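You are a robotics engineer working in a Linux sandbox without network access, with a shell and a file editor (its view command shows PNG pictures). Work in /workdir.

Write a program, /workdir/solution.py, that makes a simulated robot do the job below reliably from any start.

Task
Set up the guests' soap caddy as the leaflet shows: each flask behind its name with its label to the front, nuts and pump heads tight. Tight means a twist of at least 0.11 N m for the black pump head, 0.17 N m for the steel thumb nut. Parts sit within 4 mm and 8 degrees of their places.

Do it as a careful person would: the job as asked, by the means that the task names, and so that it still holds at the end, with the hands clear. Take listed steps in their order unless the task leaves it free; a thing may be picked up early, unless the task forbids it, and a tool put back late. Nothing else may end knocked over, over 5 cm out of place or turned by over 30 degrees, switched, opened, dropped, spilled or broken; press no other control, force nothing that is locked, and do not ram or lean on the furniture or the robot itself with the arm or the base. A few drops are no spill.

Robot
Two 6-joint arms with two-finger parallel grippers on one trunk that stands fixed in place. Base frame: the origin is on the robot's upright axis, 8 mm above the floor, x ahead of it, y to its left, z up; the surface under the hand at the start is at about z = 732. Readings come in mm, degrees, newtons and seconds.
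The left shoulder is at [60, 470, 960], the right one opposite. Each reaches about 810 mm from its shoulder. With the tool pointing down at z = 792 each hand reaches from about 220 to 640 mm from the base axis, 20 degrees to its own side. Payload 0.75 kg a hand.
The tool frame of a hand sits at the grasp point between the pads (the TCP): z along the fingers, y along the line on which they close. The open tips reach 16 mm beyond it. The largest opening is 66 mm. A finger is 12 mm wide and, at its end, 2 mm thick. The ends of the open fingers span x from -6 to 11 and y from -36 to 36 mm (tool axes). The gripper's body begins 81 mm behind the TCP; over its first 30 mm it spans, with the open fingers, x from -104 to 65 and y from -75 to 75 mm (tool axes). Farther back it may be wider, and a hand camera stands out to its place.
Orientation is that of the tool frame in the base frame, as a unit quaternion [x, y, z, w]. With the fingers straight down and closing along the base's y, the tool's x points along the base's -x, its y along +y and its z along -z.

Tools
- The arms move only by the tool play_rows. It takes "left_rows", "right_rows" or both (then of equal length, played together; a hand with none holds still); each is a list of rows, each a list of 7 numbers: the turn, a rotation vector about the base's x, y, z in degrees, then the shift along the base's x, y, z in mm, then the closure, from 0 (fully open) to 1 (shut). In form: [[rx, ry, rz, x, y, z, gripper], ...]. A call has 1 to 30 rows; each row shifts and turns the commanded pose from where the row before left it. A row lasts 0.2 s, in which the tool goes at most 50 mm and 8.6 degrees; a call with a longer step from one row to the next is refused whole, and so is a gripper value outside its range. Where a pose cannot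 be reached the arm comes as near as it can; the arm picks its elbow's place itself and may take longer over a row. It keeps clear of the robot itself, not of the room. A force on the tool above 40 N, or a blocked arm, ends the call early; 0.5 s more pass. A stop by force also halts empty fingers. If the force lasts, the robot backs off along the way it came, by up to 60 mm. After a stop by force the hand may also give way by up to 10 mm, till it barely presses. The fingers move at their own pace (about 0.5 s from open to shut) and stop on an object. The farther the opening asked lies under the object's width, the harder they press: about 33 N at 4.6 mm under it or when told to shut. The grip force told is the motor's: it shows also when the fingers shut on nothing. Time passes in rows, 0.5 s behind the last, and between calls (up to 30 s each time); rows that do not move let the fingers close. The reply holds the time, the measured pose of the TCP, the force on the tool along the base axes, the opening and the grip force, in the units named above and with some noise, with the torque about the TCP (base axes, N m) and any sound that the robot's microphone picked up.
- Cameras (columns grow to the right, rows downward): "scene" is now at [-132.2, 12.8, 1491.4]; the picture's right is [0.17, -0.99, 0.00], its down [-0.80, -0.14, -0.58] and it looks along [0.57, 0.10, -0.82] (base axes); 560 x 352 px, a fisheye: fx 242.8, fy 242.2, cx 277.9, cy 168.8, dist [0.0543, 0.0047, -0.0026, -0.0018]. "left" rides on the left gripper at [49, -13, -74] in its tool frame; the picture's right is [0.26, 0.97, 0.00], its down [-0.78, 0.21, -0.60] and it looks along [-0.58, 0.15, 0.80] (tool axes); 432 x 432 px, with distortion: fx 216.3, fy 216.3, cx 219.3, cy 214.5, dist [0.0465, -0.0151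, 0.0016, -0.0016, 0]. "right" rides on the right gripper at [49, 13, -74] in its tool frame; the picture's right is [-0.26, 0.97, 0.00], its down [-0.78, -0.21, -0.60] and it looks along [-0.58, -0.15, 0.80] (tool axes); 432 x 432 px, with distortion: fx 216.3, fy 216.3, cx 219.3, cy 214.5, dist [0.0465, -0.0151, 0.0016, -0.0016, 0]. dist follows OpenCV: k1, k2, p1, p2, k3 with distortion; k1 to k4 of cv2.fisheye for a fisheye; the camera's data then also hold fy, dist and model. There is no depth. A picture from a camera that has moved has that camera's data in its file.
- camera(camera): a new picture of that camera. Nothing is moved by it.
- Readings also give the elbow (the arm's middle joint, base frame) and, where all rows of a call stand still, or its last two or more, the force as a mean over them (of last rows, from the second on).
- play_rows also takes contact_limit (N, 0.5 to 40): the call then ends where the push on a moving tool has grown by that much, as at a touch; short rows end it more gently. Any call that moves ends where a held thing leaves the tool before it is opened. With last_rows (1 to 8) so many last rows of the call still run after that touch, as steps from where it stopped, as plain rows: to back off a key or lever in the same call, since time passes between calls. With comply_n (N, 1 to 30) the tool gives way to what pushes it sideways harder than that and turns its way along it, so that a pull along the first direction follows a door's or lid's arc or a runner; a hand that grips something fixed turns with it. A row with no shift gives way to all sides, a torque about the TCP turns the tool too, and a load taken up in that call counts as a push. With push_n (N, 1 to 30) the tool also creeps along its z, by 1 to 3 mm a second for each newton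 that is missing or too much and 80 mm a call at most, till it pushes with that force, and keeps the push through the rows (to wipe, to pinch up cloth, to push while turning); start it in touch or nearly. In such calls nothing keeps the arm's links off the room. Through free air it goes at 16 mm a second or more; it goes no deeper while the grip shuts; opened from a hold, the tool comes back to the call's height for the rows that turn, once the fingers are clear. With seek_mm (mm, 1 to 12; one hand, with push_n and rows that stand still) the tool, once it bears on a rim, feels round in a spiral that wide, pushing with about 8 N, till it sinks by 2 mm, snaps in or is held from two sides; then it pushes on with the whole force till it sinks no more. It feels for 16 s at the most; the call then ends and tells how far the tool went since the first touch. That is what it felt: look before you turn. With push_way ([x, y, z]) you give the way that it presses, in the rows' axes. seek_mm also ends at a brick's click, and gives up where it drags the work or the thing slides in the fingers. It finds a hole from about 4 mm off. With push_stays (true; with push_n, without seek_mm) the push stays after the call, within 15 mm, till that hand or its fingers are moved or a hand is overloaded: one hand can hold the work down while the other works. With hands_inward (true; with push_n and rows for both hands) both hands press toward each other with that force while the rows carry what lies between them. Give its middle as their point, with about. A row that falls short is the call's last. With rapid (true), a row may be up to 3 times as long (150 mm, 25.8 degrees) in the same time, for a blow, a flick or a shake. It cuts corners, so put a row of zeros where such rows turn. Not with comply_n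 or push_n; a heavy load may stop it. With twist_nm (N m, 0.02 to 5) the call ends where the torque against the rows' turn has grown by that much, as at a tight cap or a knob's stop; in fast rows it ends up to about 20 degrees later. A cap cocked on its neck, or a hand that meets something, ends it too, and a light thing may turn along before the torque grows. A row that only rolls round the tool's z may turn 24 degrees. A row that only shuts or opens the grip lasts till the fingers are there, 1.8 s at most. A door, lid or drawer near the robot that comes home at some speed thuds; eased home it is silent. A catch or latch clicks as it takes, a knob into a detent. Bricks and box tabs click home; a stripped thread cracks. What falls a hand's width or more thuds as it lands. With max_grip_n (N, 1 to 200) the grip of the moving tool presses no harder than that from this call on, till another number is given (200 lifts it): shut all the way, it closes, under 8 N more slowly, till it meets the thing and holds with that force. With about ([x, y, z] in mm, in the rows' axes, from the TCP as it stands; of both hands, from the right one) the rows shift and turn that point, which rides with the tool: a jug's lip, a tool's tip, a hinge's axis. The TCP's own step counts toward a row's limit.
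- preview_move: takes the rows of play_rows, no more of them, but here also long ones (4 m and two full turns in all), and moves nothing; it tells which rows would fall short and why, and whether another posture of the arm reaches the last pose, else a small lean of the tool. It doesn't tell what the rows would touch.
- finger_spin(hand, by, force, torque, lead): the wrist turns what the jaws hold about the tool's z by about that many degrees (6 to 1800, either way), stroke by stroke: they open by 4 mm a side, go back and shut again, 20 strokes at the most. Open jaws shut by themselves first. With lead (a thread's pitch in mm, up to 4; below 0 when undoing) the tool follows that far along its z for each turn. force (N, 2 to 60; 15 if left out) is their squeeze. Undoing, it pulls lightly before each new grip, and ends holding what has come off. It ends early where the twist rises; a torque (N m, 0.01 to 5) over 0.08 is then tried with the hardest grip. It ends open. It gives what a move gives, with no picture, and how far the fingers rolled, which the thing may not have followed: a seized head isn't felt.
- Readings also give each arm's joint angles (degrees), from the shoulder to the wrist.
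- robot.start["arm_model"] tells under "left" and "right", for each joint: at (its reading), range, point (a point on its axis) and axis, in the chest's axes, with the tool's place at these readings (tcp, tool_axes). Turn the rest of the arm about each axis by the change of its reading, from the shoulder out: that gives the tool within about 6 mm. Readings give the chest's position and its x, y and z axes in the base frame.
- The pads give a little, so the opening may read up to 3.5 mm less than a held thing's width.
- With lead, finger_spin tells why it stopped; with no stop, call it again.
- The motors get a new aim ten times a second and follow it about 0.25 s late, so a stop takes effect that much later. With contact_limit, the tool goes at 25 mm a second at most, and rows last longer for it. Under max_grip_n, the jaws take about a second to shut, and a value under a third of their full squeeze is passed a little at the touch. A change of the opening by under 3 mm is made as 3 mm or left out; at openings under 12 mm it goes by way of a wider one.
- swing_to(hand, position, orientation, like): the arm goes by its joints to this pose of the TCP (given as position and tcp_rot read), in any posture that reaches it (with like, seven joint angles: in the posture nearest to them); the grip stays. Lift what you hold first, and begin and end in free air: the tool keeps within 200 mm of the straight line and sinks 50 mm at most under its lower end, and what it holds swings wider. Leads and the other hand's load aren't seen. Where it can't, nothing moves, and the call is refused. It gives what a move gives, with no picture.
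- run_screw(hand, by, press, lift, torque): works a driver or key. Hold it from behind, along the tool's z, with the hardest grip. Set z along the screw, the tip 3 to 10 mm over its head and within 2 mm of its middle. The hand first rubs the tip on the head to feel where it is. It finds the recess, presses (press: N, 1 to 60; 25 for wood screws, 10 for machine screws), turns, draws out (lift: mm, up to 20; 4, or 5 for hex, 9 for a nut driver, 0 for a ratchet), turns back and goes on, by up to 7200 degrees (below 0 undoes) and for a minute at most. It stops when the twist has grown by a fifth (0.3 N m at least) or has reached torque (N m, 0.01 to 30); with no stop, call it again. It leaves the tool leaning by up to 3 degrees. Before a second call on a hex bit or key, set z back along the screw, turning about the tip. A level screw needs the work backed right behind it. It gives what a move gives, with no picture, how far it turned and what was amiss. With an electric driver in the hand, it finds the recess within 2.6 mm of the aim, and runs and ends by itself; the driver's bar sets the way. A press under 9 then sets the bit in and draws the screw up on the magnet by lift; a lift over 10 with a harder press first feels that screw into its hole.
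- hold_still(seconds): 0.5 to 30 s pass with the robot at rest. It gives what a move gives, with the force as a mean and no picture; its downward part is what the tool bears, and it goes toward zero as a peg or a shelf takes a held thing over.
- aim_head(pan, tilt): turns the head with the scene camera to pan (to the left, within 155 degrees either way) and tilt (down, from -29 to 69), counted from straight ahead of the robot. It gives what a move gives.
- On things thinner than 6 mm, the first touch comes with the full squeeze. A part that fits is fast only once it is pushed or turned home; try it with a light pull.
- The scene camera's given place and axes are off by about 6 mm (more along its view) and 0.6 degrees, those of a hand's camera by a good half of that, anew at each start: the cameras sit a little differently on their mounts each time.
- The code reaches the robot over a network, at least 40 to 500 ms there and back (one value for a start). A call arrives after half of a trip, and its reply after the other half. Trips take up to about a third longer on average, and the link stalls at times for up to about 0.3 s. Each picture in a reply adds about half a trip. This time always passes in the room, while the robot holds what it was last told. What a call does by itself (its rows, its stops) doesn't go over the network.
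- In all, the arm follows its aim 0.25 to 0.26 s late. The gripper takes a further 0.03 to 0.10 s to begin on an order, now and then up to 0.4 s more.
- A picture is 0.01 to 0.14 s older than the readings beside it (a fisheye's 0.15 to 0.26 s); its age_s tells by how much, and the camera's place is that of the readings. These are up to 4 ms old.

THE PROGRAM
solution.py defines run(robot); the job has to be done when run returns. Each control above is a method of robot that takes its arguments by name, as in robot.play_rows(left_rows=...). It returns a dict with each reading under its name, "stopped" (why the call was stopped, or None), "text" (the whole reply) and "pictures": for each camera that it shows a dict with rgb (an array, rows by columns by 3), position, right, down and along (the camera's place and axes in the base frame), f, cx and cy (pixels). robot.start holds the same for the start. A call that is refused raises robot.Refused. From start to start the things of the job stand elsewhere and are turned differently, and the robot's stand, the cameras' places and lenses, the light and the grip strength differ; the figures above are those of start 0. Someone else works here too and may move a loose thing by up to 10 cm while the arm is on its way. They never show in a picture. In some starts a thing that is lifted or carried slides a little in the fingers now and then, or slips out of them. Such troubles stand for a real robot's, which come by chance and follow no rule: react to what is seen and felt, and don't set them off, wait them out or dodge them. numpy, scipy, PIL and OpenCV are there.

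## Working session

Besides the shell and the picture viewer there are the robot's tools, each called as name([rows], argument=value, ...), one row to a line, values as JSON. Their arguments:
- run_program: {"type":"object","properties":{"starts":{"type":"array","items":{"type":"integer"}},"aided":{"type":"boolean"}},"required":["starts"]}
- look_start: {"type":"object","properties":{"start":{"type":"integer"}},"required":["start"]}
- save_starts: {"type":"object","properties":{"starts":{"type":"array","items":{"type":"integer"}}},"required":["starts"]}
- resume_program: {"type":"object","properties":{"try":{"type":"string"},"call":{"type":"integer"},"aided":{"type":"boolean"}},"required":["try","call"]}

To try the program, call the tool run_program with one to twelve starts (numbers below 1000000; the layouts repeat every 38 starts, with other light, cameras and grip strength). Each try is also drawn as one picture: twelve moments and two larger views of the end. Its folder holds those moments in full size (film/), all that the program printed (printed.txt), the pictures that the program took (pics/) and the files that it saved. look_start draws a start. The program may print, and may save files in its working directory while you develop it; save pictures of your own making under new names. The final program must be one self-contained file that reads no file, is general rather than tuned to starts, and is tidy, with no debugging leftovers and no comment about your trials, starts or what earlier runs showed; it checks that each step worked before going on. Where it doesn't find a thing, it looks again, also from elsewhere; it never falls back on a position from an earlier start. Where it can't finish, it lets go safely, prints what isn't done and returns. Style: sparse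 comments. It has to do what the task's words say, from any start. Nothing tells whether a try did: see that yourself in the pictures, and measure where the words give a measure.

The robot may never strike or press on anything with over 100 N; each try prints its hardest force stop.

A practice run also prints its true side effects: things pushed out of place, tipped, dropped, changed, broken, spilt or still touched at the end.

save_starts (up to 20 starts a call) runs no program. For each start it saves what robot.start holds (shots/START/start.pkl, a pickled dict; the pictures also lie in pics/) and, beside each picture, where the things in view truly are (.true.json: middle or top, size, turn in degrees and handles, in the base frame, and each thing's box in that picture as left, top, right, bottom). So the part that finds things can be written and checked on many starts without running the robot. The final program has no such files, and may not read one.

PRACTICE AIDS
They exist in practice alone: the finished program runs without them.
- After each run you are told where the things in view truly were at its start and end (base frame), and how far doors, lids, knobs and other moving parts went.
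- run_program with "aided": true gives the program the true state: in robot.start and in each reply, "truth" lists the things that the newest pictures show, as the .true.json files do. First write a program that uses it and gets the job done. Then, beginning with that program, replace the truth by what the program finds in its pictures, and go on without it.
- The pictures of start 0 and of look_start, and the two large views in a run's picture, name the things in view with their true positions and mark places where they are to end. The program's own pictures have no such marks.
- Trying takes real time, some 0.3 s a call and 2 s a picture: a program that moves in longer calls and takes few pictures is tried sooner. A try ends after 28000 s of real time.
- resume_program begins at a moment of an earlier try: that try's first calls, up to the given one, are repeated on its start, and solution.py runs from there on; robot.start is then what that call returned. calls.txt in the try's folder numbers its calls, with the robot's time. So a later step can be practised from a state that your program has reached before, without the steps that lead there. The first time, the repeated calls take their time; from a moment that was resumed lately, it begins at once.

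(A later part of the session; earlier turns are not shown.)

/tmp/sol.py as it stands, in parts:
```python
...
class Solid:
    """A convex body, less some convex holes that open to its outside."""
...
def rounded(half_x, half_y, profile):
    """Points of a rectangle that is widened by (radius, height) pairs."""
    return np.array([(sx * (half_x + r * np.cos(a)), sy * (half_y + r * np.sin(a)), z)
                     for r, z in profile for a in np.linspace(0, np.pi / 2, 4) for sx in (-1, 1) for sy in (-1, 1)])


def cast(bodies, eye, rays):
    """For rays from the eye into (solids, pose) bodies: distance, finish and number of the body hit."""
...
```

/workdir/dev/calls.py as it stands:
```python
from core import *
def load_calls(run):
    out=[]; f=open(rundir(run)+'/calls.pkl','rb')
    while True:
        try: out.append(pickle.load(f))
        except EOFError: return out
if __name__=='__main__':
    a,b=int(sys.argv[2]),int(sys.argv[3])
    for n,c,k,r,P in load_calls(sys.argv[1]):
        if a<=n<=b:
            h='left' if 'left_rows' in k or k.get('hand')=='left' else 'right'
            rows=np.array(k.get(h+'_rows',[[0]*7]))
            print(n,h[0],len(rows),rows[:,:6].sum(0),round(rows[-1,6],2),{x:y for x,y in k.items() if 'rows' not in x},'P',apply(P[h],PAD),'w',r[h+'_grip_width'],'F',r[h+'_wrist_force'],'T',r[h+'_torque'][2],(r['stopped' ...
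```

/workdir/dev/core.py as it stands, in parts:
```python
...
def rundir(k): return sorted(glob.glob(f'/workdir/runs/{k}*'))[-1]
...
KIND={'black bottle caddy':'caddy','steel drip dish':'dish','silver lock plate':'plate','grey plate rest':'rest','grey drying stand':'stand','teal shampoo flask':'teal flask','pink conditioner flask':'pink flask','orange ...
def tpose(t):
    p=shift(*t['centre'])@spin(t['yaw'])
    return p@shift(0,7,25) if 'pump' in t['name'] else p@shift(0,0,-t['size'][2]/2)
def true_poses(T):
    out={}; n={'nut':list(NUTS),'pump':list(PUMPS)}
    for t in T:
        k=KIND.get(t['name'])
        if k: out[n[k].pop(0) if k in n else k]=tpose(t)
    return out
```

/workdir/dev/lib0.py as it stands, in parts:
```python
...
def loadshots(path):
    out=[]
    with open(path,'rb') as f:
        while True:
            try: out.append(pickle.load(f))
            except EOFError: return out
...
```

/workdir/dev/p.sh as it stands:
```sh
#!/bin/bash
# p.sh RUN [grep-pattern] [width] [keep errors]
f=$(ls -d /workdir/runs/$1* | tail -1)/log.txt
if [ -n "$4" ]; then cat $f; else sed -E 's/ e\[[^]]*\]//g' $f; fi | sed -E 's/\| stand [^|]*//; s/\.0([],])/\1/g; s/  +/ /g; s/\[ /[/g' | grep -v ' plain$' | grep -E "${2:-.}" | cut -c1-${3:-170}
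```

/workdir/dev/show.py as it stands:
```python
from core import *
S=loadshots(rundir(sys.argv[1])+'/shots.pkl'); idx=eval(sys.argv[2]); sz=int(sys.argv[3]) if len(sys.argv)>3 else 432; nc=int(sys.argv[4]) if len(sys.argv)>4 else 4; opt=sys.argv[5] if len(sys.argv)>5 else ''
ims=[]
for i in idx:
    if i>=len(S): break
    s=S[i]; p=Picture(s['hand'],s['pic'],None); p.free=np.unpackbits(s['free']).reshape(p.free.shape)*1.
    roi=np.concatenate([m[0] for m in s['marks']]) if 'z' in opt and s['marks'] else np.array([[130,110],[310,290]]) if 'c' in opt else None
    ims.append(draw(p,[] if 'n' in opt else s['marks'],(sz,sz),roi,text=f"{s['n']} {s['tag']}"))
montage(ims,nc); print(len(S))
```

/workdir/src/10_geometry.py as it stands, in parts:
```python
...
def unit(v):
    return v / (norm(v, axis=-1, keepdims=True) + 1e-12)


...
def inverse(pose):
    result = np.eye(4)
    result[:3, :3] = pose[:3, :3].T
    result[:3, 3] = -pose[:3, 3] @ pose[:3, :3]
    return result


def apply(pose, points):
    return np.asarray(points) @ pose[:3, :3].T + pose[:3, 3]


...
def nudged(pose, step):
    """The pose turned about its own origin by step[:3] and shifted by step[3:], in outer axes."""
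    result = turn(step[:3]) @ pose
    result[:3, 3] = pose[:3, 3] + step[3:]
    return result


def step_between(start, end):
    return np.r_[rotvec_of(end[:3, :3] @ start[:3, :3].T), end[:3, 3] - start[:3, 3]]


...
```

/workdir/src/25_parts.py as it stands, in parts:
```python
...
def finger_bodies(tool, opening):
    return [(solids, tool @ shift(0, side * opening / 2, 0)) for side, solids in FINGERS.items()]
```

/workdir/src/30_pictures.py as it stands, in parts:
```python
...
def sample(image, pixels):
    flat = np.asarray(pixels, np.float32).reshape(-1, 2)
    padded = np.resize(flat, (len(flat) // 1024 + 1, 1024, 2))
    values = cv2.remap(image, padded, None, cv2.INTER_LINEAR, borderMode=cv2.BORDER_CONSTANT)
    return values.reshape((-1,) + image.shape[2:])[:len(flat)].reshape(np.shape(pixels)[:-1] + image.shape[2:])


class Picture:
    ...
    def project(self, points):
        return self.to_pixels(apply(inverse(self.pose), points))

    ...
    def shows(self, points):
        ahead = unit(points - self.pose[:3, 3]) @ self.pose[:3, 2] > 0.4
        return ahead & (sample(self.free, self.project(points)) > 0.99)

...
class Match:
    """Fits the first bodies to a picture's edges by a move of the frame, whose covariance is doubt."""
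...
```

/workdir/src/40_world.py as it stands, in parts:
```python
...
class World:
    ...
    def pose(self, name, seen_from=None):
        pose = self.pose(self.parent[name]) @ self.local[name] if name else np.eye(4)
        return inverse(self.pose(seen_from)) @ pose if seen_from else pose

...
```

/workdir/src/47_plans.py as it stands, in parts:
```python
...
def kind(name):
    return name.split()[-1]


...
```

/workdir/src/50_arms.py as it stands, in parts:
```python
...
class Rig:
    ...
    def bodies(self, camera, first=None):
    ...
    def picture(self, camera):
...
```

```bash
cd /workdir; for s in 381 385 386 388; do echo == $s; dev/p.sh 052_start$s 'dish' 170 e | grep -v choose | head -16; done; cd dev; python3 calls.py 052_start381 50 66
```

```text
== 381
== [32] dish left lean -20 w1.5 to caddy cost 2.8 [0. -31.1 10. ] 0 True
#11 [35] left dish 0.84/322/2.4 e[179.2 2.5 -2.6 -2.6]
#12 [39] left dish 0.85/345/0.6 e[179.2 2.6 -2.8 -2.5]
#13 [42] left dish 0.83/366/0.5 e[179.1 2.5 -2.9 -2.4]
#14 [46] left dish 0.84/222/1.3 e[178.7 2.2 -3. -1.5]
#15 [50] left caddy 0.55/1015/4.8 e[-0.2 2. -2.7 -1.2] | dish 0.82/222/2.8 e[179.7 3.6 -2.1 -4.2]
#16 [51] right caddy 0.45/1007/1.5 e[-0.1 2. -2.4 -0.7] | dish 0.40/234/2.4 e[179.9 3.3 -2.4 -3.7]
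#17 [53] left caddy 0.43/905/1.3 e[-0.1 2. -2.4 -0.5] | dish 0.83/222/0.9 e[-179.9 3.1 -2.2 -3.6]
#18 [54] right caddy 0.45/1026/1.0 e[-0.1 2.1 -2.2 -0.7] | dish 0.44/242/2.1 e[-179.7 2.9 -2.1 -3.5]
#19 [58] left caddy 0.44/880/0.4 e[-0.1 2.1 -2.2 -0.7] | dish 0.85/220/1.4 e[179.8 3.4 -1.4 -2.4]
#20 [59] right caddy 0.45/1045/0.5 e[-0.1 2.2 -2.2 -0.8] | dish 0.43/242/1.8 e[180. 3.4 -1.7 -2.5]
 [71] lowered dish [-0.3 0.6 0.1 -0.7 -0.2 -0.1] [-7.2, 10.6, 6.5] 2.0
#21 [73] left caddy 0.44/970/3.4 e[-0.1 2.2 -2.2 -0.9] | dish 0.82/224/1.9 e[-179.9 1.5 -1.7 -2.8]
#22 [74] right caddy 0.49/1083/0.5 e[-0.1 2.2 -2.2 -0.9] | dish 0.71/194/3.1 e[178.7 0.5 1.2 -4.3]
 [74] down dish [-6.5 0.9 -0.9 -3. -2.8 -1.3] [5.7, -8.5, 1.9] 2.0
Setback at the drip dish: the dish does not go into its place
== 385
== [32] dish left lean 30 w1.5 to caddy cost 0.6 [0. -31.1 10. ] 0 True
#11 [35] left dish 0.77/298/2.2 e[-179.5 -5.4 0.7 -5.6]
#12 [38] left dish 0.76/312/2.3 e[-179.5 -5.1 0.4 -5.2]
#13 [40] left dish 0.77/333/2.2 e[-179.6 -4.6 0. -4.9]
#14 [44] left dish 0.79/162/2.5 e[-178.4 -5.5 -1.5 -4.2]
#15 [49] left caddy 0.51/600/2.0 e[-0.2 -4.4 -2.1 -5. ] | dish 0.75/248/3.0 e[-179. -4.9 -1.5 -5.5]
#16 [50] right caddy 0.46/1435/1.5 e[-0.2 -4.4 -2.2 -3.9] | dish 0.52/334/3.2 e[-178.6 -5.7 -0. 1.4]
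#17 [52] left caddy 0.48/485/3.0 e[-0.2 -4.3 -2.3 -4.3] | dish 0.76/246/7.2 e[179.2 -4.3 2.3 -2.6]
#18 [53] right caddy 0.45/1405/0.8 e[-0.2 -4.3 -2.3 -4.3] | dish 0.48/370/2.3 e[179.3 -4. 3. -2.4]
#19 [56] left caddy 0.47/430/1.7 e[-0.1 -4.3 -2.4 -4.3] | dish 0.77/250/2.0 e[179.2 -4.6 2.7 -3. ]
#20 [57] right caddy 0.46/1525/0.7 e[-0.1 -4.3 -2.4 -4.3] | dish 0.48/370/2.2 e[179.2 -4.2 3.4 -2.9]
 [62] lowered dish [0.9 -0.5 0.2 0.8 1.9 7.5] [0.3, -1.1, 7] 1.9
#21 [64] left caddy 0.48/485/1.3 e[-0.1 -4.4 -2.4 -4.3] | dish 0.79/255/2.6 e[179.5 -4.1 3.9 -2.4]
#22 [65] right caddy 0.45/1500/0.8 e[-0.1 -4.4 -2.4 -4.2] | dish 0.46/362/1.8 e[179.5 -3.9 4.5 -2.2]
 [76] lowered dish [0.5 -0.3 0.3 -0.4 1.4 8.4] [-6.4, 8.5, 9.2] 1.9
#23 [78] left caddy 0.48/510/1.3 e[-0.1 -4.4 -2.4 -4.2] | dish 0.78/255/3.0 e[179.1 -4.3 3.5 -2.3]
== 386
== [32] dish left lean 20 w1.5 to caddy cost 0.2 [0. -31.1 10. ] 0 True
#11 [35] left dish 0.82/327/3.0 e[-0.1 2.4 0.7 -4.7]
#12 [37] left dish 0.82/340/1.4 e[-0.1 2.7 1.9 -4.6]
#13 [40] left dish 0.81/358/0.9 e[-0. 2.7 2.8 -4.6]
#14 [46] left dish 0.82/170/1.3 e[0.7 1.1 1.8 -4.2]
#15 [51] left caddy 0.52/695/4.4 e[-0.6 3.5 -0.2 -3.2] | dish 0.83/252/3.7 e[-0.2 3.6 -2. -4.8]
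#16 [52] right caddy 0.54/1180/2.0 e[-0.6 3.5 -0.2 -3.1] | dish 0.67/393/1.7 e[-0.2 3.5 0.3 -1.2]
#17 [54] left caddy 0.43/455/2.4 e[-0.6 3.5 -0.2 -3.2] | dish 0.83/255/5.4 e[-0.1 3.7 -0.3 -4.7]
#18 [55] right caddy 0.54/1110/1.2 e[-0.6 3.4 -0.2 -3.3] | dish 0.60/405/1.9 e[-2. 4.3 0.6 -2. ]
#19 [58] left caddy 0.43/440/2.1 e[-0.5 3.5 -0.1 -3.2] | dish 0.84/260/1.5 e[-0.5 2.7 1.5 -5. ]
#20 [59] right caddy 0.55/1105/0.9 e[-0.5 3.5 -0.1 -3.3] | dish 0.61/399/1.8 e[-2.8 3.5 0.7 -1.9]
 [67] lowered dish [-0.4 0.4 -0.1 0.2 0. 6.5] [-6.9, 11, 10.4] 1.9
#21 [69] left caddy 0.43/440/1.3 e[-0.5 3.5 -0.1 -3.3] | dish 0.83/256/1.5 e[-0.4 3.3 0.8 -5. ]
#22 [70] right caddy 0.49/1090/0.6 e[-0.5 3.6 -0.1 -3.4] | dish 0.62/399/1.8 e[-2.2 4. 0.9 -2. ]
 [79] lowered dish [0.2 -0.6 0.3 -0.1 0.5 6.4] [-0.2, 2.3, 12.2] 1.9
#23 [81] left caddy 0.44/540/1.3 e[-0.5 3.5 -0.1 -3.3] | dish 0.82/256/1.4 e[-0.6 3.6 0.5 -5.1]
== 388
== [32] dish left lean 30 w1.5 to caddy cost 0.6 [0. -31.1 10. ] 0 True
#11 [35] left dish 0.81/304/3.1 e[-179.5 10.1 -1.2 -3.5]
#12 [37] left dish 0.82/310/0.9 e[-179.5 10.2 -1. -3.5]
#13 [40] left dish 0.79/327/0.8 e[-179.3 10.5 -0.5 -3.4]
#14 [44] left dish 0.79/182/2.5 e[176.8 11.2 1.3 -4.1]
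#15 [49] left caddy 0.51/690/2.8 e[-0.5 10.1 -1. -3.3] | dish 0.62/268/2.0 e[176.5 9.2 -1.1 -5. ]
#16 [50] right caddy 0.55/1165/2.7 e[-0.5 9.9 -1.1 -2.9] | dish 0.51/404/1.0 e[177.2 8.8 0.3 -1.6]
#17 [53] left caddy 0.52/640/2.6 e[-0.5 10. -1. -3.1] | dish 0.80/264/5.7 e[179.6 9.2 -0.7 -4.3]
#18 [54] right caddy 0.58/1100/1.5 e[-0.5 9.9 -0.9 -3.3] | dish 0.49/412/4.0 e[179.6 9.1 -0.2 -2.2]
#19 [57] left caddy 0.53/660/1.8 e[-0.5 9.9 -0.9 -3.3] | dish 0.81/267/2.1 e[179.5 9.9 -0.4 -5.4]
#20 [58] right caddy 0.58/1115/1.5 e[-0.5 9.9 -0.9 -3.3] | dish 0.51/410/1.3 e[177.7 10.3 -0.4 -2.2]
 [67] lowered dish [1.3 -1.3 -0.1 0.3 0.8 7.2] [-3.8, 7.3, 10.1] 1.8
#21 [69] left caddy 0.50/565/0.7 e[-0.5 9.9 -0.9 -3.3] | dish 0.81/266/5.9 e[179.9 9.3 -0.1 -5. ]
#22 [70] right caddy 0.59/1140/1.4 e[-0.5 9.8 -0.9 -3.3] | dish 0.52/404/0.8 e[179.7 9.2 -0.7 -2.3]
 [80] lowered dish [-0.8 0.9 0.5 0.7 1.9 4.6] [-0.8, 1.5, 6.1] 1.8
#23 [82] left caddy 0.53/745/1.0 e[-0.5 9.8 -0.8 -3.3] | dish 0.82/264/5.0 e[179.4 10.2 -1.7 -4.7]
52 l 3 [ 0.6 -0.7 -0.2 -1.7 -3.8 -0.4] 1.0 {} P [ 343.9 -104.6  774.7] w 2.0 F [-7.9, 13.6, 0.8] T 0.02 
55 l 4 [-2.2 -2.6 -0.2  2.7 -4.8 20.4] 1.0 {} P [ 344.2 -107.8  772. ] w 2.0 F [9.5, -12.6, -2.7] T -0.04 
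56 l 3 [ 0.3  0.1  0.5 -1.   3.  -1.5] 1.0 {} P [ 342.3 -103.6  768.1] w 2.0 F [8.5, -13.4, -4.7] T -0.07 
57 l 4 [  1.9   1.1  -0.2  -2.3   3.8 -22.2] 1.0 {} P [ 343.8 -105.9  772.1] w 2.0 F [-7.3, 12.0, 0.1] T -0.02 
60 l 3 [ 0.2  0.4  0.   0.2  1.5 -2.4] 1.0 {} P [ 342.1 -105.1  769.1] w 2.0 F [-6.1, 10.2, 1.5] T 0.01 
61 l 3 [-0.  -0.7 -0.   2.4  0.  -2.6] 1.0 {} P [ 345.  -105.7  768.5] w 2.0 F [-0.8, 1.4, 1.5] T -0.05 
62 l 3 [ 0.4  0.9 -0.1 -2.5  1.5 -2.6] 1.0 {} P [ 341.8 -103.3  764.1] w 2.0 F [-7.7, 12.8, 1.5] T 0.01 
63 l 3 [-0.4 -0.7  0.3  2.7 -1.4  0.4] 1.0 {} P [ 343.8 -104.   764.4] w 2.0 F [-6.2, 11.1, 0.7] T -0.02 
64 l 3 [-0.2  0.2 -0.  -2.4 -1.6 -2.5] 1.0 {} P [ 344.2 -105.8  764.4] w 2.0 F [-3.7, 6.3, 0.9] T -0.04 
65 l 3 [ 0.7  0.1 -0.2 -0.8  2.3 -0.9] 1.0 {} P [ 344.7 -104.9  763.4] w 2.0 F [2.2, -3.7, -0.1] T 0.02 
66 l 3 [ 0.   0.3 -0.3 -1.5 -0.1  0. ] 1.0 {} P [ 344.  -104.8  763.3] w 2.0 F [-0.3, -0.2, 0.1] T 0.09 
```

```bash
cd /workdir/dev; python3 show.py 052_start385 "[13,14,16,18,22,23]" 420 3 z; python3 calls.py 052_start385 40 62; python3 - <<'EOF'
from core import *
S=loadshots(rundir('052_start385'))
print([t for t in S[18]['truth'] if 'dish' in t['name']])
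EOF
```

```text
202
41 l 3 [ -0.3   0.3  -0.4   2.4   8.6 -17.7] 0.73 {} P [385.3 381.9 747.7] w 17.4 F [0.7, -1.1, 5.1] T 0.1 
42 l 3 [0. 0. 0. 0. 0. 0.] 1.0 {} P [385.7 382.2 747.8] w 1.9 F [1.7, -2.2, 6.3] T 0.05 
43 l 9 [-0.6 -1.6  0.4  3.9 -1.6 41.1] 1.0 {} P [383.4 383.9 775.2] w 1.9 F [4.0, -2.6, -5.6] T -0.16 
45 l 30 [ -32.8   40.8 -147.2   17.6 -307.4  153.7] 1.0 {} P [409.   75.5 944.2] w 1.9 F [-7.5, 7.5, -2.4] T -0.02 
46 l 19 [ -17.6   -7.2  -39.3  -32.4 -118.9 -167.9] 1.0 {} P [383.2 -49.8 779.3] w 1.9 F [1.7, -3.3, 1.4] T -0.13 
47 r 3 [0. 0. 0. 0. 0. 0.] 0.0 {} P [ 263.9 -416.4 1079.3] w 65.9 F [4.5, 1.2, 2.5] T -0.02 
48 r 21 [  36.   -29.1   83.5  144.2  262.2 -186.2] 0.0 {} P [ 400.3 -157.6  888.9] w 65.9 F [-5.0, -2.4, 0.4] T 0.14 
51 l 5 [ -0.5 -10.9   0.9   4.5 -13.3  17.7] 1.0 {} P [385.  -53.8 765.6] w 1.9 F [8.6, -11.0, -4.0] T -0.03 
54 l 4 [ -1.1   4.2   1.4  -4.    3.  -26.4] 1.0 {} P [384.3 -59.8 769.5] w 1.9 F [0.4, -1.2, 2.4] T -0.09 
55 l 3 [ 0.3  0.5 -0.  -1.1  3.1 -7.2] 1.0 {} P [382.6 -56.6 763.1] w 1.9 F [0.4, -2.5, 2.8] T -0.09 
58 l 3 [-0.3 -0.4 -0.5 -2.1 -2.8  0.4] 1.0 {} P [382.6 -56.6 762.4] w 1.9 F [2.9, -3.1, 2.7] T -0.08 
59 l 3 [-0.  -0.5 -0.1  0.6 -0.6 -0.1] 1.0 {} P [383.1 -58.1 762.3] w 1.9 F [2.5, -1.5, 2.8] T -0.08 
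60 l 3 [-0.1  0.4  0.4  1.3  1.1 -3.2] 1.0 {} P [383.3 -58.  761.2] w 1.9 F [-3.3, 4.7, 3.4] T 0.01 
61 l 3 [ 0.2 -0.2 -0.3 -1.8 -0.6 -3. ] 1.0 {} P [383.1 -57.9 760.1] w 1.9 F [-7.1, 10.1, 6.2] T 0.09 
62 l 3 [-0.1  0.2  0.  -0.5 -0.4 -2.4] 1.0 {} P [384.2 -59.4 759.6] w 1.9 F [0.3, -1.1, 7.0] T -0.05 Traceback (most recent call last):
  File "<stdin>", line 2, in <module>
  File "/workdir/dev/lib0.py", line 73, in loadshots
    with open(path,'rb') as f:
         ~~~~^^^^^^^^^^^
IsADirectoryError: [Errno 21] Is a directory: '/workdir/runs/052_start385'
```

View /workdir/pics/m.png

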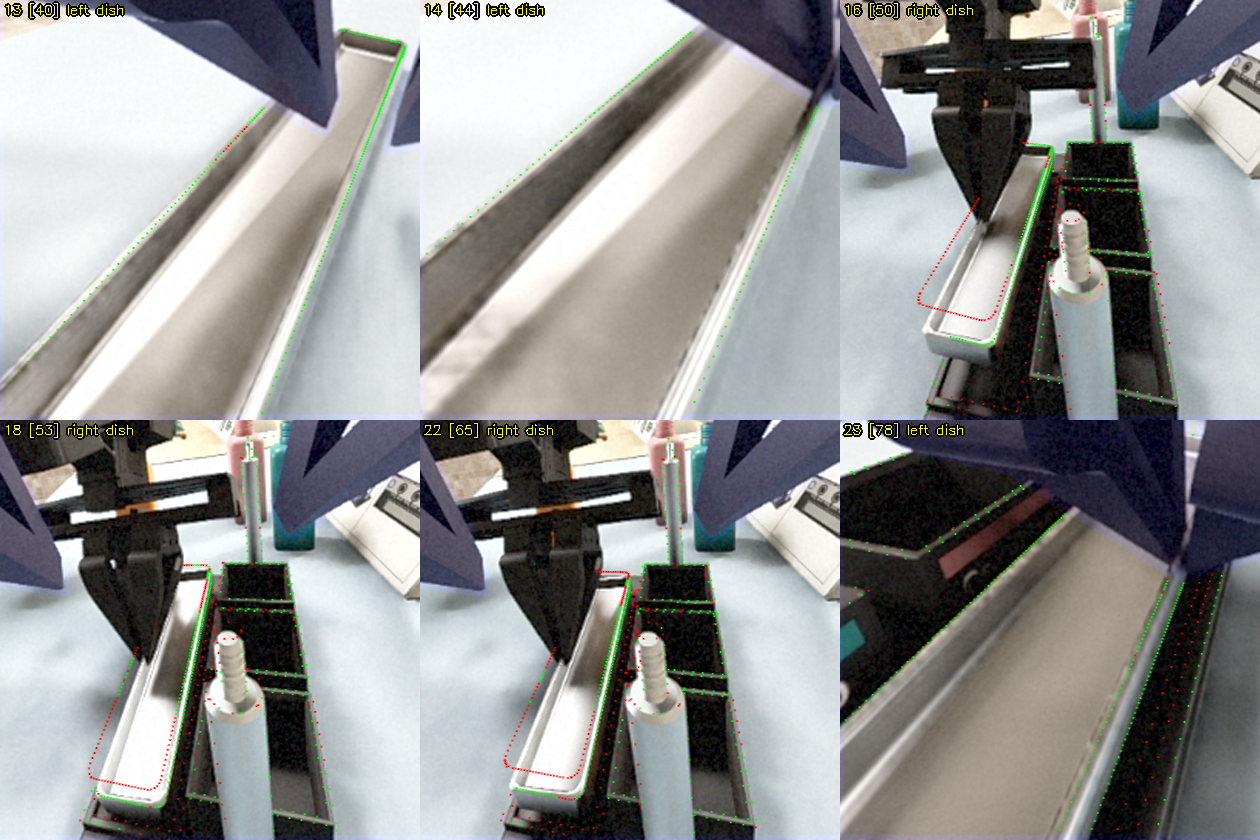

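```bash
cd /workdir; for d in runs/041_*; do s=$(basename $d); echo "== $s $(dev/p.sh $s 'lowered dish' | wc -l) $(dev/p.sh $s '^#1[5-8] .*dish' 170 e | sed -E 's/.*dish //' | tr '\n' ' ')"; done; for d in runs/052_*; do s=$(basename $d); echo "== $s $(dev/p.sh $s 'lowered dish' | wc -l) $(dev/p.sh $s '^#1[5-8] .*dish' 170 e | sed -E 's/.*dish //' | tr '\n' ' ')"; done; dev/p.sh 052_start383 'dish' 170 e | head -20; cd dev;  python3 calls.py 052_start383 36 46; python3 calls.py 052_start383 78 88
```

```text
== 041_start380 2 0.78/232/2.8 e[-0.3 -3.6 -4.2 -1.9] 0.84/231/0.8 e[-0.3 -3.7 -3.8 -1.6] 0.83/532/1.8 e[-0.2 -3.4 -4.6 -3.7] 0.79/267/2.0 e[0.4 -4.4 -3.6 -5.4] 
== 041_start381 2 0.84/219/3.6 e[179.3 4.6 4.1 -4.5] 0.66/249/1.6 e[179.3 5. 4.7 -3.8] 0.82/222/1.4 e[-179.7 5.7 5.2 -3.9] 0.60/258/3.9 e[-179.9 5.5 5.6 -3.8] 
== 041_start382 1 
== 041_start383 1 0.64/297/3.5 e[0.4 4.7 0.4 0.9] 0.53/368/7.8 e[0.6 3.6 2.7 -1. ] 0.79/304/5.8 e[0.9 3.8 2.6 -4.3] 0.68/374/1.9 e[1.9 4.6 4.1 -2.6] 
== 041_start384 1 0.83/291/1.8 e[-179.3 3.6 6. -4.4] 0.66/357/1.5 e[-179.9 3.6 6.2 0.2] 0.84/290/5.4 e[-179.8 2. 6. -3. ] 0.70/358/2.5 e[178.9 3. 6.7 0. ] 
== 041_start386 1 0.83/255/3.5 e[-0.4 3.5 2.6 -6. ] 0.68/410/1.5 e[-1.3 3.2 3.2 -1.5] 0.83/252/5.9 e[0.2 2.4 3.6 -4. ] 0.61/399/3.2 e[-1. 4.1 4.1 -0.5] 
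== 052_start380 7 
== 052_start381 3 0.82/222/2.8 e[179.7 3.6 -2.1 -4.2] 0.40/234/2.4 e[179.9 3.3 -2.4 -3.7] 0.83/222/0.9 e[-179.9 3.1 -2.2 -3.6] 0.44/242/2.1 e[-179.7 2.9 -2.1 -3.5] 
== 052_start382 1 
== 052_start383 0 
== 052_start384 1 0.83/286/1.7 e[-179.3 1.6 2.1 -5. ] 0.63/364/4.6 e[-179.4 1.1 2.9 -3.1] 0.83/290/1.2 e[179.9 1.3 3.3 -3.8] 0.60/364/2.6 e[-180. 1.3 3.3 -3.8] 
== 052_start385 23 0.75/248/3.0 e[-179. -4.9 -1.5 -5.5] 0.52/334/3.2 e[-178.6 -5.7 -0. 1.4] 0.76/246/7.2 e[179.2 -4.3 2.3 -2.6] 0.48/370/2.3 e[179.3 -4. 3. -2.4] 
== 052_start386 12 0.83/252/3.7 e[-0.2 3.6 -2. -4.8] 0.67/393/1.7 e[-0.2 3.5 0.3 -1.2] 0.83/255/5.4 e[-0.1 3.7 -0.3 -4.7] 0.60/405/1.9 e[-2. 4.3 0.6 -2. ] 
== 052_start388 7 0.62/268/2.0 e[176.5 9.2 -1.1 -5. ] 0.51/404/1.0 e[177.2 8.8 0.3 -1.6] 0.80/264/5.7 e[179.6 9.2 -0.7 -4.3] 0.49/412/4.0 e[179.6 9.1 -0.2 -2.2] 
== 052_start389 1 0.76/274/1.4 e[179.2 2.7 -2.4 -6.8] 0.55/248/3.4 e[179.1 2.9 -1.6 -7.8] 0.80/276/1.3 e[179.4 3.6 -1.8 -7.2] 0.65/243/3.3 e[179.5 3.4 -2. -7.6] 
== 052_start390 1 0.73/290/4.5 e[179.6 10.1 -3.2 -6.3] 0.69/346/3.5 e[179.5 10. -3.8 -5. ] 0.80/291/1.3 e[179.9 9.8 -3.7 -4.3] 0.62/350/1.6 e[179.9 9.7 -4. -4.4] 
 choose dish table [0.4, 0.02, -0.01, 0, 0.4] True [260. 385.4 731. ] e[0.3 -5. -2.6 -6. ]
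== [32] dish left lean 10 w1.5 to caddy cost 0.3 [0. -31.1 10. ] 0 True
#11 [35] left dish 0.84/350/2.2 e[0.6 -3.6 -1.5 -1.7]
#12 [37] left dish 0.83/351/0.5 e[0.6 -3.8 -1.4 -1.6]
#13 [39] left dish 0.82/376/1.0 e[0.7 -4.2 -0.8 -1.7]
#14 [44] left dish 0.82/213/1.7 e[0.7 -4.1 -0.1 -1.5]
Setback at the drip dish: stopped in row 8 (left hand): the held thing left the tool; the commanded pose is now the measured one
 choose dish caddy [0.11, 0.1] True [410.9 106.3 739.7] e[-143.6 129.9 -272.7 2.7]
== [73] dish left lean 0 w1.5 to caddy cost 0.0 [0. -31.1 10. ] 0 True
#26 [76] left caddy 0.49/1635/2.1 e[0.6 -1.3 0.2 -1.7] | dish 0.63/345/5.2 e[-143.5 128.5 -273. 8.2]
#27 [79] left caddy 0.58/1275/1.3 e[0.6 -1.3 0.2 -1.7] | dish 0.66/544/0.9 e[-143.3 128. -273.3 8.3]
#28 [81] left caddy 0.54/960/0.5 e[0.6 -1.3 0.3 -1.7] | dish 0.67/558/4.9 e[-143.1 128. -273.9 7.2]
Setback at the drip dish: the grip missed the dish
== [111] dish left lean 0 w1.5 to caddy cost 0.0 [0. -31.1 10. ] 0 True
#40 [114] left caddy 0.56/1470/1.1 e[0.5 -1.1 -0. -1.8] | dish 0.65/506/2.6 e[-143.6 129.8 -276. 7.3]
#41 [115] left caddy 0.56/1325/0.7 e[0.5 -1.1 0. -1.8] | dish 0.65/490/1.5 e[-143.6 129.9 -276.1 7.4]
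#42 [118] left caddy 0.53/955/1.6 e[0.5 -1.1 0.1 -1.8] | dish 0.57/602/3.2 e[-143. 129. -277.1 7.2]
Setback at the drip dish: the grip missed the dish
 choose dish caddy [0.11, 0.12] True [409.4 102.1 741.6] e[-143.6 128.4 -276.9 4.6]
== [149] dish left lean 0 w1.5 to caddy cost 0.0 [0. -31.1 10. ] 0 True
36 l 3 [ 0.7  0.2  0.9 -0.1  6.7 -4.3] 0.73 {} P [279.  381.2 797.3] w 17.2 F [1.3, -1.3, 2.9] T 0.08 
38 l 3 [ -0.    0.2  -0.   -0.3   4.5 -25.8] 0.73 {} P [278.1 387.2 769.7] w 17.2 F [-0.4, 0.0, 2.5] T 0.05 
40 l 3 [ -0.3  -0.3  -0.1  -0.7   2.8 -18.6] 0.73 {} P [278.5 389.3 752.7] w 17.2 F [1.2, -0.9, 2.6] T 0.06 
41 l 3 [ 0.1  0.6  0.  -1.6  1.3  0.1] 0.73 {} P [277.3 390.1 752.4] w 17.2 F [0.5, -0.7, 0.2] T -0.08 
42 l 3 [0. 0. 0. 0. 0. 0.] 1.0 {} P [277.1 390.2 752.4] w 2.0 F [1.6, -1.9, 1.4] T -0.01 
43 l 10 [-0.9 -2.1  0.   8.5 -4.  36. ] 1.0 {} P [278.2 390.1 781.5] w 2.0 F [-1.1, 0.2, -5.0] T -0.03 
45 l 30 [  -1.5   -0.6 -130.8   66.2 -205.5  166.7] 1.0 {} P [277.3 367.8 856.9] w 0.0 F [0.5, -1.3, -0.2] T -0.02 stopped in row 8 (left hand): the held thing left 
46 l 3 [-0.3 -0.5 -0.   1.5 -0.9  2.4] 1.0 {} P [277.3 367.9 856.9] w 0.0 F [-0.1, 0.4, -1.8] T 0.02 
78 l 3 [ 0.1  0.5  0.6 -0.5  3.8 -2.1] 0.73 {} P [388.8  93.  804.6] w 17.6 F [4.7, -5.6, -3.3] T -0.06 
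80 l 4 [  2.1   1.2  -0.1   0.    6.5 -45.4] 0.73 {} P [390.6  96.2 779.1] w 17.6 F [0.5, -1.9, 2.6] T 0.01 
82 l 4 [ -1.2   0.2   0.6   3.9  -3.2 -19.3] 0.73 {} P [392.3  95.8 759.1] w 17.6 F [-1.8, 2.1, 3.2] T -0.01 
83 l 3 [0. 0. 0. 0. 0. 0.] 1.0 {} P [391.9  96.1 758. ] w 0.0 F [-2.0, 3.0, 1.5] T -0.01 
84 l 3 [-0.3 -0.3 -0.1  0.2 -0.8  5.1] 1.0 {} P [392.2  95.9 758.1] w 0.0 F [-0.7, -0.2, 0.9] T 0.01 
85 l 3 [0. 0. 0. 0. 0. 0.] 0.73 {} P [392.2  95.9 758.1] w 16.8 F [0.6, 0.2, 2.2] T 0.05 
86 l 8 [-1.4 -1.1 -0.1 -4.  -6.  73.6] 0.73 {} P [387.2  93.9 814.5] w 16.8 F [-0.2, 0.7, -3.1] T -0.01 
87 r 3 [-0.   0.2  0.   1.6  0.9 -0.8] 0.0 {} P [ 265.5 -410.4 1084.8] w 66.0 F [1.2, 1.1, -0.1] T -0.01 
88 l 19 [  -5.6    3.5   61.3 -124.5  331.1  245.4] 0.73 {} P [ 268.   409.7 1086.4] w 16.8 F [4.6, -1.9, 2.6] T -0.04 
```

```bash
cd /workdir; dev/p.sh 052_start382 'dish' 150 e | sed -n '12,34p'; sed -n 65,85p dev/lib0.py; cat dev/show.py
```

```text
#29 [79] right caddy 0.42/930/1.0 e[-0.4 17.8 2.5 -3.3] | dish 0.47/316/3.0 e[179.6 18.6 2.4 -4.7]
#30 [82] left caddy 0.54/650/0.9 e[-0.4 17.8 2.5 -3.3] | dish 0.80/290/1.0 e[179.5 18.3 1.5 -5.2]
#31 [83] right caddy 0.41/935/0.9 e[-0.4 17.8 2.5 -3.4] | dish 0.51/321/2.2 e[179.5 18.3 0.9 -5.4]
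 [90] lowered dish [-0.1 0.2 -0.1 0.5 0.6 1.5] [-1.2, -0.2, 1.6] 2.0
#32 [92] left caddy 0.44/575/1.0 e[-0.4 17.7 2.5 -3.3] | dish 0.72/216/3.1 e[178.1 18.9 -8. -5.8]
#33 [93] right caddy 0.49/885/0.7 e[-0.5 17.7 2.5 -3.4] | dish 0.48/189/4.2 e[177.4 19.5 -2.4 -6.5]
 [93] down dish [1.4 -3.1 -2. 3.7 1. -3.1] [1.8, -1.9, 1.3] 2.0
#34 [97] left caddy 0.49/1310/1.6 e[-0.3 17.6 2.1 -3.4] | dish 0.76/440/3.9 e[179.1 18.7 1.9 -4.8]
#35 [98] right caddy 0.55/1065/1.1 e[-0.3 17.2 2.3 -3.4] | dish 0.66/243/5.7 e[178.6 19.1 1. -6.4]
 [98] left dish [6.5 -0.4 -0.8 -0. 1. -3. ]
Setback at the drip dish: the dish does not sit right
== [125] dish left lean 0 w1.5 to caddy cost 0.0 [0. -31.1 10. ] 0 True
#47 [128] left caddy 0.41/1350/1.9 e[-0.2 16.6 1.9 -4.5] | dish 0.76/356/3.2 e[179.2 18.7 -0.3 -7.2]
#48 [130] left caddy 0.43/1225/1.3 e[-0.2 16.7 1.9 -4.5] | dish 0.77/366/0.7 e[179.2 18.6 -0.5 -7.2]
#49 [132] left caddy 0.38/1090/0.9 e[-0.2 16.7 1.9 -4.5] | dish 0.74/394/1.9 e[179.2 18.8 -0.9 -7.3]
Setback at the drip dish: the grip missed the dish
== [163] dish left lean 0 w1.5 to caddy cost 0.0 [0. -31.1 10. ] 0 True
#61 [166] left caddy 0.42/1255/1.6 e[-0.1 17.1 1.9 -5.2] | dish 0.68/366/2.0 e[179.6 18.5 0.7 -7.7]
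#62 [168] left caddy 0.45/1240/1.4 e[-0.1 17.1 1.9 -5.2] | dish 0.71/366/0.7 e[179.6 18.4 0.6 -7.6]
#63 [170] left caddy 0.44/1065/1.7 e[-0.1 17.1 1.9 -5.2] | dish 0.58/390/3.0 e[-179.6 18.1 0. -7.8]
Setback at the drip dish: the grip missed the dish
== [201] dish left lean 0 w1.5 to caddy cost 0.0 [0. -31.1 10. ] 0 True
#75 [204] left caddy 0.45/1160/2.3 e[-0.1 17.1 1.7 -5.6] | dish 0.71/327/1.7 e[179.5 18.8 0.5 -8.1]
    def view(s,h,target,dist,yaw,tilt,tag='',zmin=0):
        p,R=s.viewpose(h,target,dist,yaw,tilt)
        if not okq(ik(h,p,R)) or p[2]<zmin: print('skip',tag,p,ik(h,p,R)); return
        s.move(h,p,R); return s.snap(h,tag)
STD=('stops so far','stopped','time','left_','right_','chest','head pan','left joints','right joints')
def extra(r): return [l for l in r['text'].split('\n') if not l.startswith(STD)]
def loadshots(path):
    out=[]
    with open(path,'rb') as f:
        while True:
            try: out.append(pickle.load(f))
            except EOFError: return out
def fk(h,q,jac=False):
    sg=1 if h=='right' else -1
    R1=Rz(sg*q[0]); R2=R1@Ry(q[1]+11.3); e=SH[h]+R2[:,2]*305.9
    R3=R1@Ry(q[1]+q[3]); w=e+R3[:,2]*300
    R4=R3@Rz(sg*q[4]); R5=R4@Ry(q[5]); R=R5@Rz(sg*q[6]); p=w+R[:,2]*199.7
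    if not jac: return p,R
    ax=[sg*A(0,0,1),R1[:,1],R1[:,1],sg*R3[:,2],R4[:,1],sg*R[:,2]]; o=[SH[h],SH[h],e,w,w,w]
    return np.array([np.r_[np.cross(a,p-b),a] for a,b in zip(ax,o)]).T
def scatter(panels,fn,nc=3,W=420,H=300):
from core import *
S=loadshots(rundir(sys.argv[1])+'/shots.pkl'); idx=eval(sys.argv[2]); sz=int(sys.argv[3]) if len(sys.argv)>3 else 432; nc=int(sys.argv[4]) if len(sys.argv)>4 else 4; opt=sys.argv[5] if len(sys.argv)>5 else ''
ims=[]
for i in idx:
    if i>=len(S): break
    s=S[i]; p=Picture(s['hand'],s['pic'],None); p.free=np.unpackbits(s['free']).reshape(p.free.shape)*1.
    roi=np.concatenate([m[0] for m in s['marks']]) if 'z' in opt and s['marks'] else np.array([[130,110],[310,290]]) if 'c' in opt else None
    ims.append(draw(p,[] if 'n' in opt else s['marks'],(sz,sz),roi,text=f"{s['n']} {s['tag']}"))
montage(ims,nc); print(len(S))
```

```bash
cd /workdir/dev; python3 show.py 052_start382 "[32,33,34,35,47,49]" 420 3 z; python3 calls.py 052_start382 88 96;  python3 calls.py 052_start382 131 138
```

```text
92
88 l 3 [ 0.3 -0.2 -0.2 -0.7 -0.5 -2.7] 1.0 {} P [403.7 154.9 766. ] w 2.0 F [-3.5, 2.8, 2.0] T 0.01 
89 l 3 [-0.3  0.1 -0.  -0.2 -1.2 -2.8] 1.0 {} P [404.2 153.  764.3] w 2.0 F [-0.7, 0.7, 1.7] T 0.0 
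90 l 3 [ 0.3 -0.   0.2  1.   2.1 -2.6] 1.0 {} P [404.6 153.6 762. ] w 2.0 F [-1.2, -0.2, 1.6] T 0.0 
91 l 3 [-0.2  0.1  0.3 -1.8  0.9 -4.1] 1.0 {} P [404.  154.  759.4] w 2.0 F [1.8, -1.9, 1.3] T -0.01 
94 l 3 [-0.4 -0.3 -0.   1.4 -2.   6.2] 1.0 {} P [403.9 153.8 758.9] w 2.0 F [0.4, -1.3, -0.5] T -0.02 
95 l 3 [0. 0. 0. 0. 0. 0.] 0.73 {} P [403.5 154.2 758.9] w 17.2 F [0.6, -0.9, -0.3] T 0.0 
96 l 8 [-1.3 -1.5  0.1  5.4 -2.7 72.4] 0.73 {} P [404.4 154.  816.5] w 17.2 F [-0.8, 0.8, -3.2] T 0.04 
131 l 4 [ -0.    0.   -0.3   5.   -1.6 -23.4] 0.73 {} P [400.2 151.4 775.9] w 17.2 F [-3.3, 1.4, 2.4] T 0.03 
133 l 3 [  0.1   0.6   0.6   1.5  -1.4 -20.4] 0.73 {} P [400.7 151.4 756. ] w 17.2 F [-5.4, 4.8, 3.7] T 0.0 
134 l 3 [-0.3 -0.2 -0.2  1.1 -0.6  0. ] 0.73 {} P [402.2 150.  756. ] w 17.2 F [-5.1, 4.3, 4.3] T -0.03 
135 l 3 [0. 0. 0. 0. 0. 0.] 1.0 {} P [399.5 149.1 756.2] w 7.0 F [-7.8, 2.6, 15.0] T 0.06 
136 l 3 [-0.3 -0.3 -0.1  0.8 -1.3  4.2] 1.0 {} P [399.5 148.9 756.2] w 7.0 F [-5.6, 3.4, 13.0] T 0.06 
137 l 3 [0. 0. 0. 0. 0. 0.] 0.73 {} P [399.3 148.8 756.4] w 17.2 F [1.1, -0.7, -0.3] T 0.0 
138 l 8 [-1.3 -1.1 -0.1 -4.7 -4.3 70.3] 0.73 {} P [396.5 147.9 812. ] w 17.2 F [0.4, 0.0, -4.8] T -0.03 
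```

View /workdir/pics/m.png

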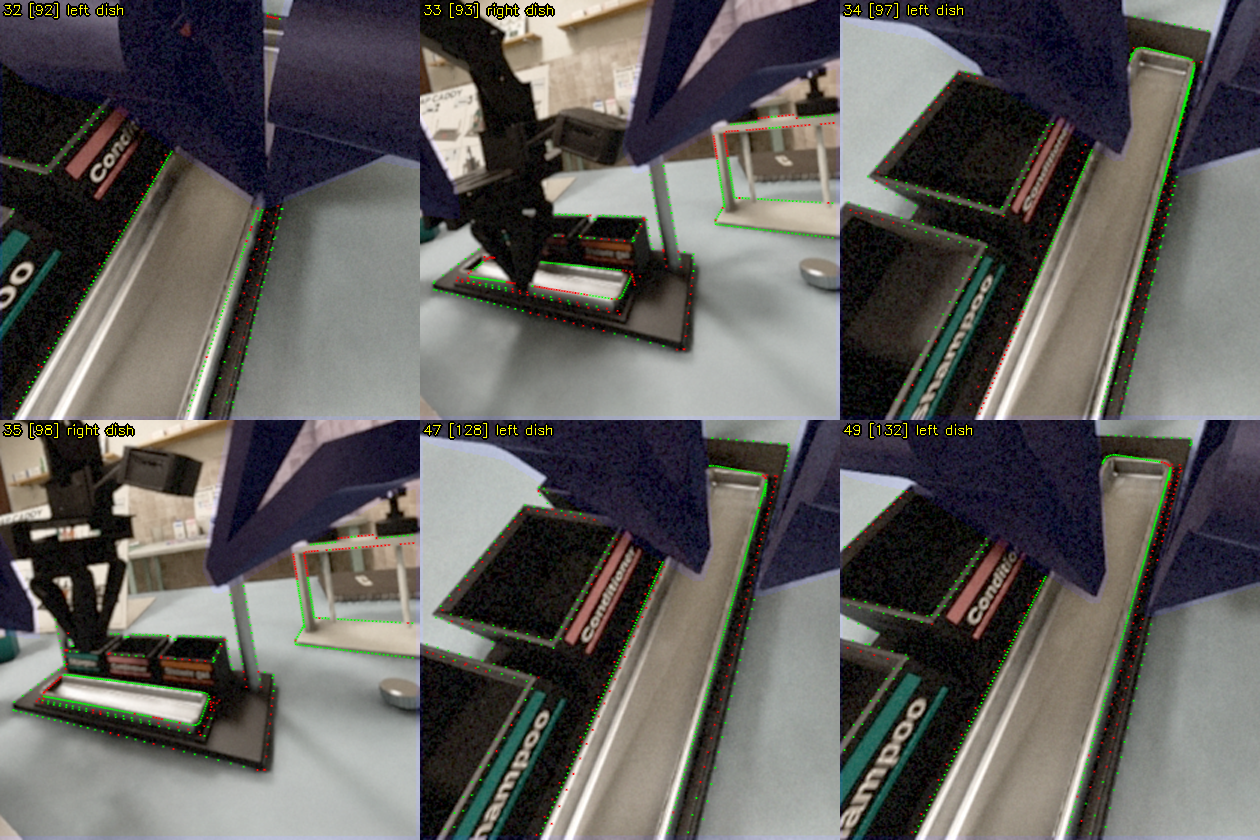

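```bash
cd /workdir/dev; cat > t_dish.py <<'EOF'
from core import *
def setup(s,first):
    p=Picture(s['hand'],s['pic'],None); p.free=np.unpackbits(s['free']).reshape(p.free.shape).astype(np.float32); p.pose=s['pose']; P=s['poses']
    names=sorted([k for k in SHAPES if k in P],key=lambda k:k!=first)
    B=[(SHAPES[k],P[k]) for k in names]+[(PLATFORM,np.eye(4))]
    for h in HANDS:
        if h!=s['hand']: B+=finger_bodies(P[h],s['reply'][h+'_grip_width'])+[(HAND,P[h])]
    return p,B
if __name__=='__main__':
    def slab(r,z): return [Solid(rounded(80,13,[(r,z-.3),(r,z)]),'table',top='steel'),Solid(rounded(80,13,[(r-.05,0),(r-.05,z-.2)]),'table',drawn=False)]
    M={'old':SHAPES['dish'],'slab':slab(5,13.5),'slab14':slab(5,14),'slab4.5':slab(4.5,14)}
    E={k:[] for k in M}; rng=np.random.default_rng(0)
    for st in (382,384,385,386,388,389,390):
        S=loadshots(rundir(f'052_start{st}')+'/shots.pkl'); n=0
        for s in S:
            T=true_poses(s['truth'] or [])
            if s['hand']=='scene' or not all(k in T and k in s['poses'] for k in('dish','caddy')) or 'dish' not in s['tag']: continue
            loc=inverse(T['caddy'])@T['dish']
            if norm(loc[:3,3]-(0,-31.1,10))>2.7 or abs(loc[2,3]-10)>0.6: continue
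            p,B=setup(s,'dish'); true=s['poses']['caddy']@loc; n+=1
            if n>7: break
            for k,m in M.items():
                d=vec(1.5,1.5,1.5,1.5,1.5,2); g=true@nudged(np.eye(4),rng.normal(size=6)*d*.5)
                r=Match(p,[(m,g)]+B[1:],g,np.diag(d**2))
                if r.length>50: E[k].append(np.r_[step_between(loc,inverse(s['poses']['caddy'])@r.pose),r.score*10])
    for k,e in E.items(): e=np.array(e); print(k,len(e),'mean',e.mean(0),'sd',e.std(0),'max',np.abs(e).max(0))
EOF
timeout 500 python3 t_dish.py
cat > t_tone.py <<'EOF'
from t_dish import *
def share(picture,bodies,name):
    eye,points=picture.pose[:3,3],apply(bodies[0][1],POINTS[name][::len(POINTS[name])//150+1])
    points=points[picture.shows(points)]
    _,finish,owner=cast(bodies,eye,unit(points-eye))
    if (owner==0).sum()<12: return None
    light=sample(picture.tone,picture.project(points[owner==0]))[:,0]; low,high=TONES[finish[owner==0],:2].T
    return np.mean((light>np.minimum(0.7*low,0.22))&(light<2*high+0.2))
R={}
for st in (380,383,386,388,389,390):
    S=loadshots(rundir(f'052_start{st}')+'/shots.pkl')
    for s in S[11::2]:
        name=s['tag'].split(' ',2)[2]
        if name not in s['poses']: continue
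        c=[tpose(t) for t in s['truth'] or [] if KIND.get(t['name'],'?') in name]
        ok=bool(c) and min(norm(k[:3,3]-s['poses'][name][:3,3]) for k in c)<30
        p,B=setup(s,name); v=share(p,B,name)
        if v is not None: R.setdefault((kind(name),ok),[]).append(v*100)
for k,v in sorted(R.items()): print(k,len(v),np.percentile(v,[0,2,10,50,90]).round())
EOF
timeout 500 python3 t_tone.py
```

```text
old 28 mean [ 0.9 -0.5 -0.3 -0.1  0.  -1.4  7.6] sd [2.1 1.2 0.9 0.9 1.1 1.2 0.7] max [6.5 2.8 1.9 2.3 2.3 3.6 8.4]
slab 28 mean [ 0.9 -0.1 -0.2 -0.2 -0.3 -0.7  7.9] sd [1.9 1.  0.7 0.9 0.8 1.1 0.4] max [6.5 2.7 2.2 2.  2.3 3.1 8.4]
slab14 28 mean [ 0.8 -0.  -0.  -0.  -0.4 -1.1  7.8] sd [1.8 1.1 0.7 1.1 0.7 1.2 0.5] max [6.6 2.8 1.7 2.9 2.  3.8 8.4]
slab4.5 28 mean [ 1.3 -0.2 -0.2 -0.4 -0.6  0.1  7.8] sd [1.8 1.2 1.1 1.4 1.  1.3 0.6] max [7.5 2.4 2.9 3.1 3.4 3.3 8.3]
('dish', np.False_) 5 [42. 43. 43. 45. 47.]
('dish', np.True_) 97 [26. 61. 76. 93. 99.]
('flask', np.True_) 126 [ 58.  65.  87.  98. 100.]
('nut', np.True_) 146 [ 42.  80.  85.  95. 100.]
('plate', np.True_) 85 [ 73.  85.  89.  98. 100.]
('pump', np.False_) 1 [63. 63. 63. 63. 63.]
('pump', np.True_) 145 [49. 58. 80. 91. 98.]
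```

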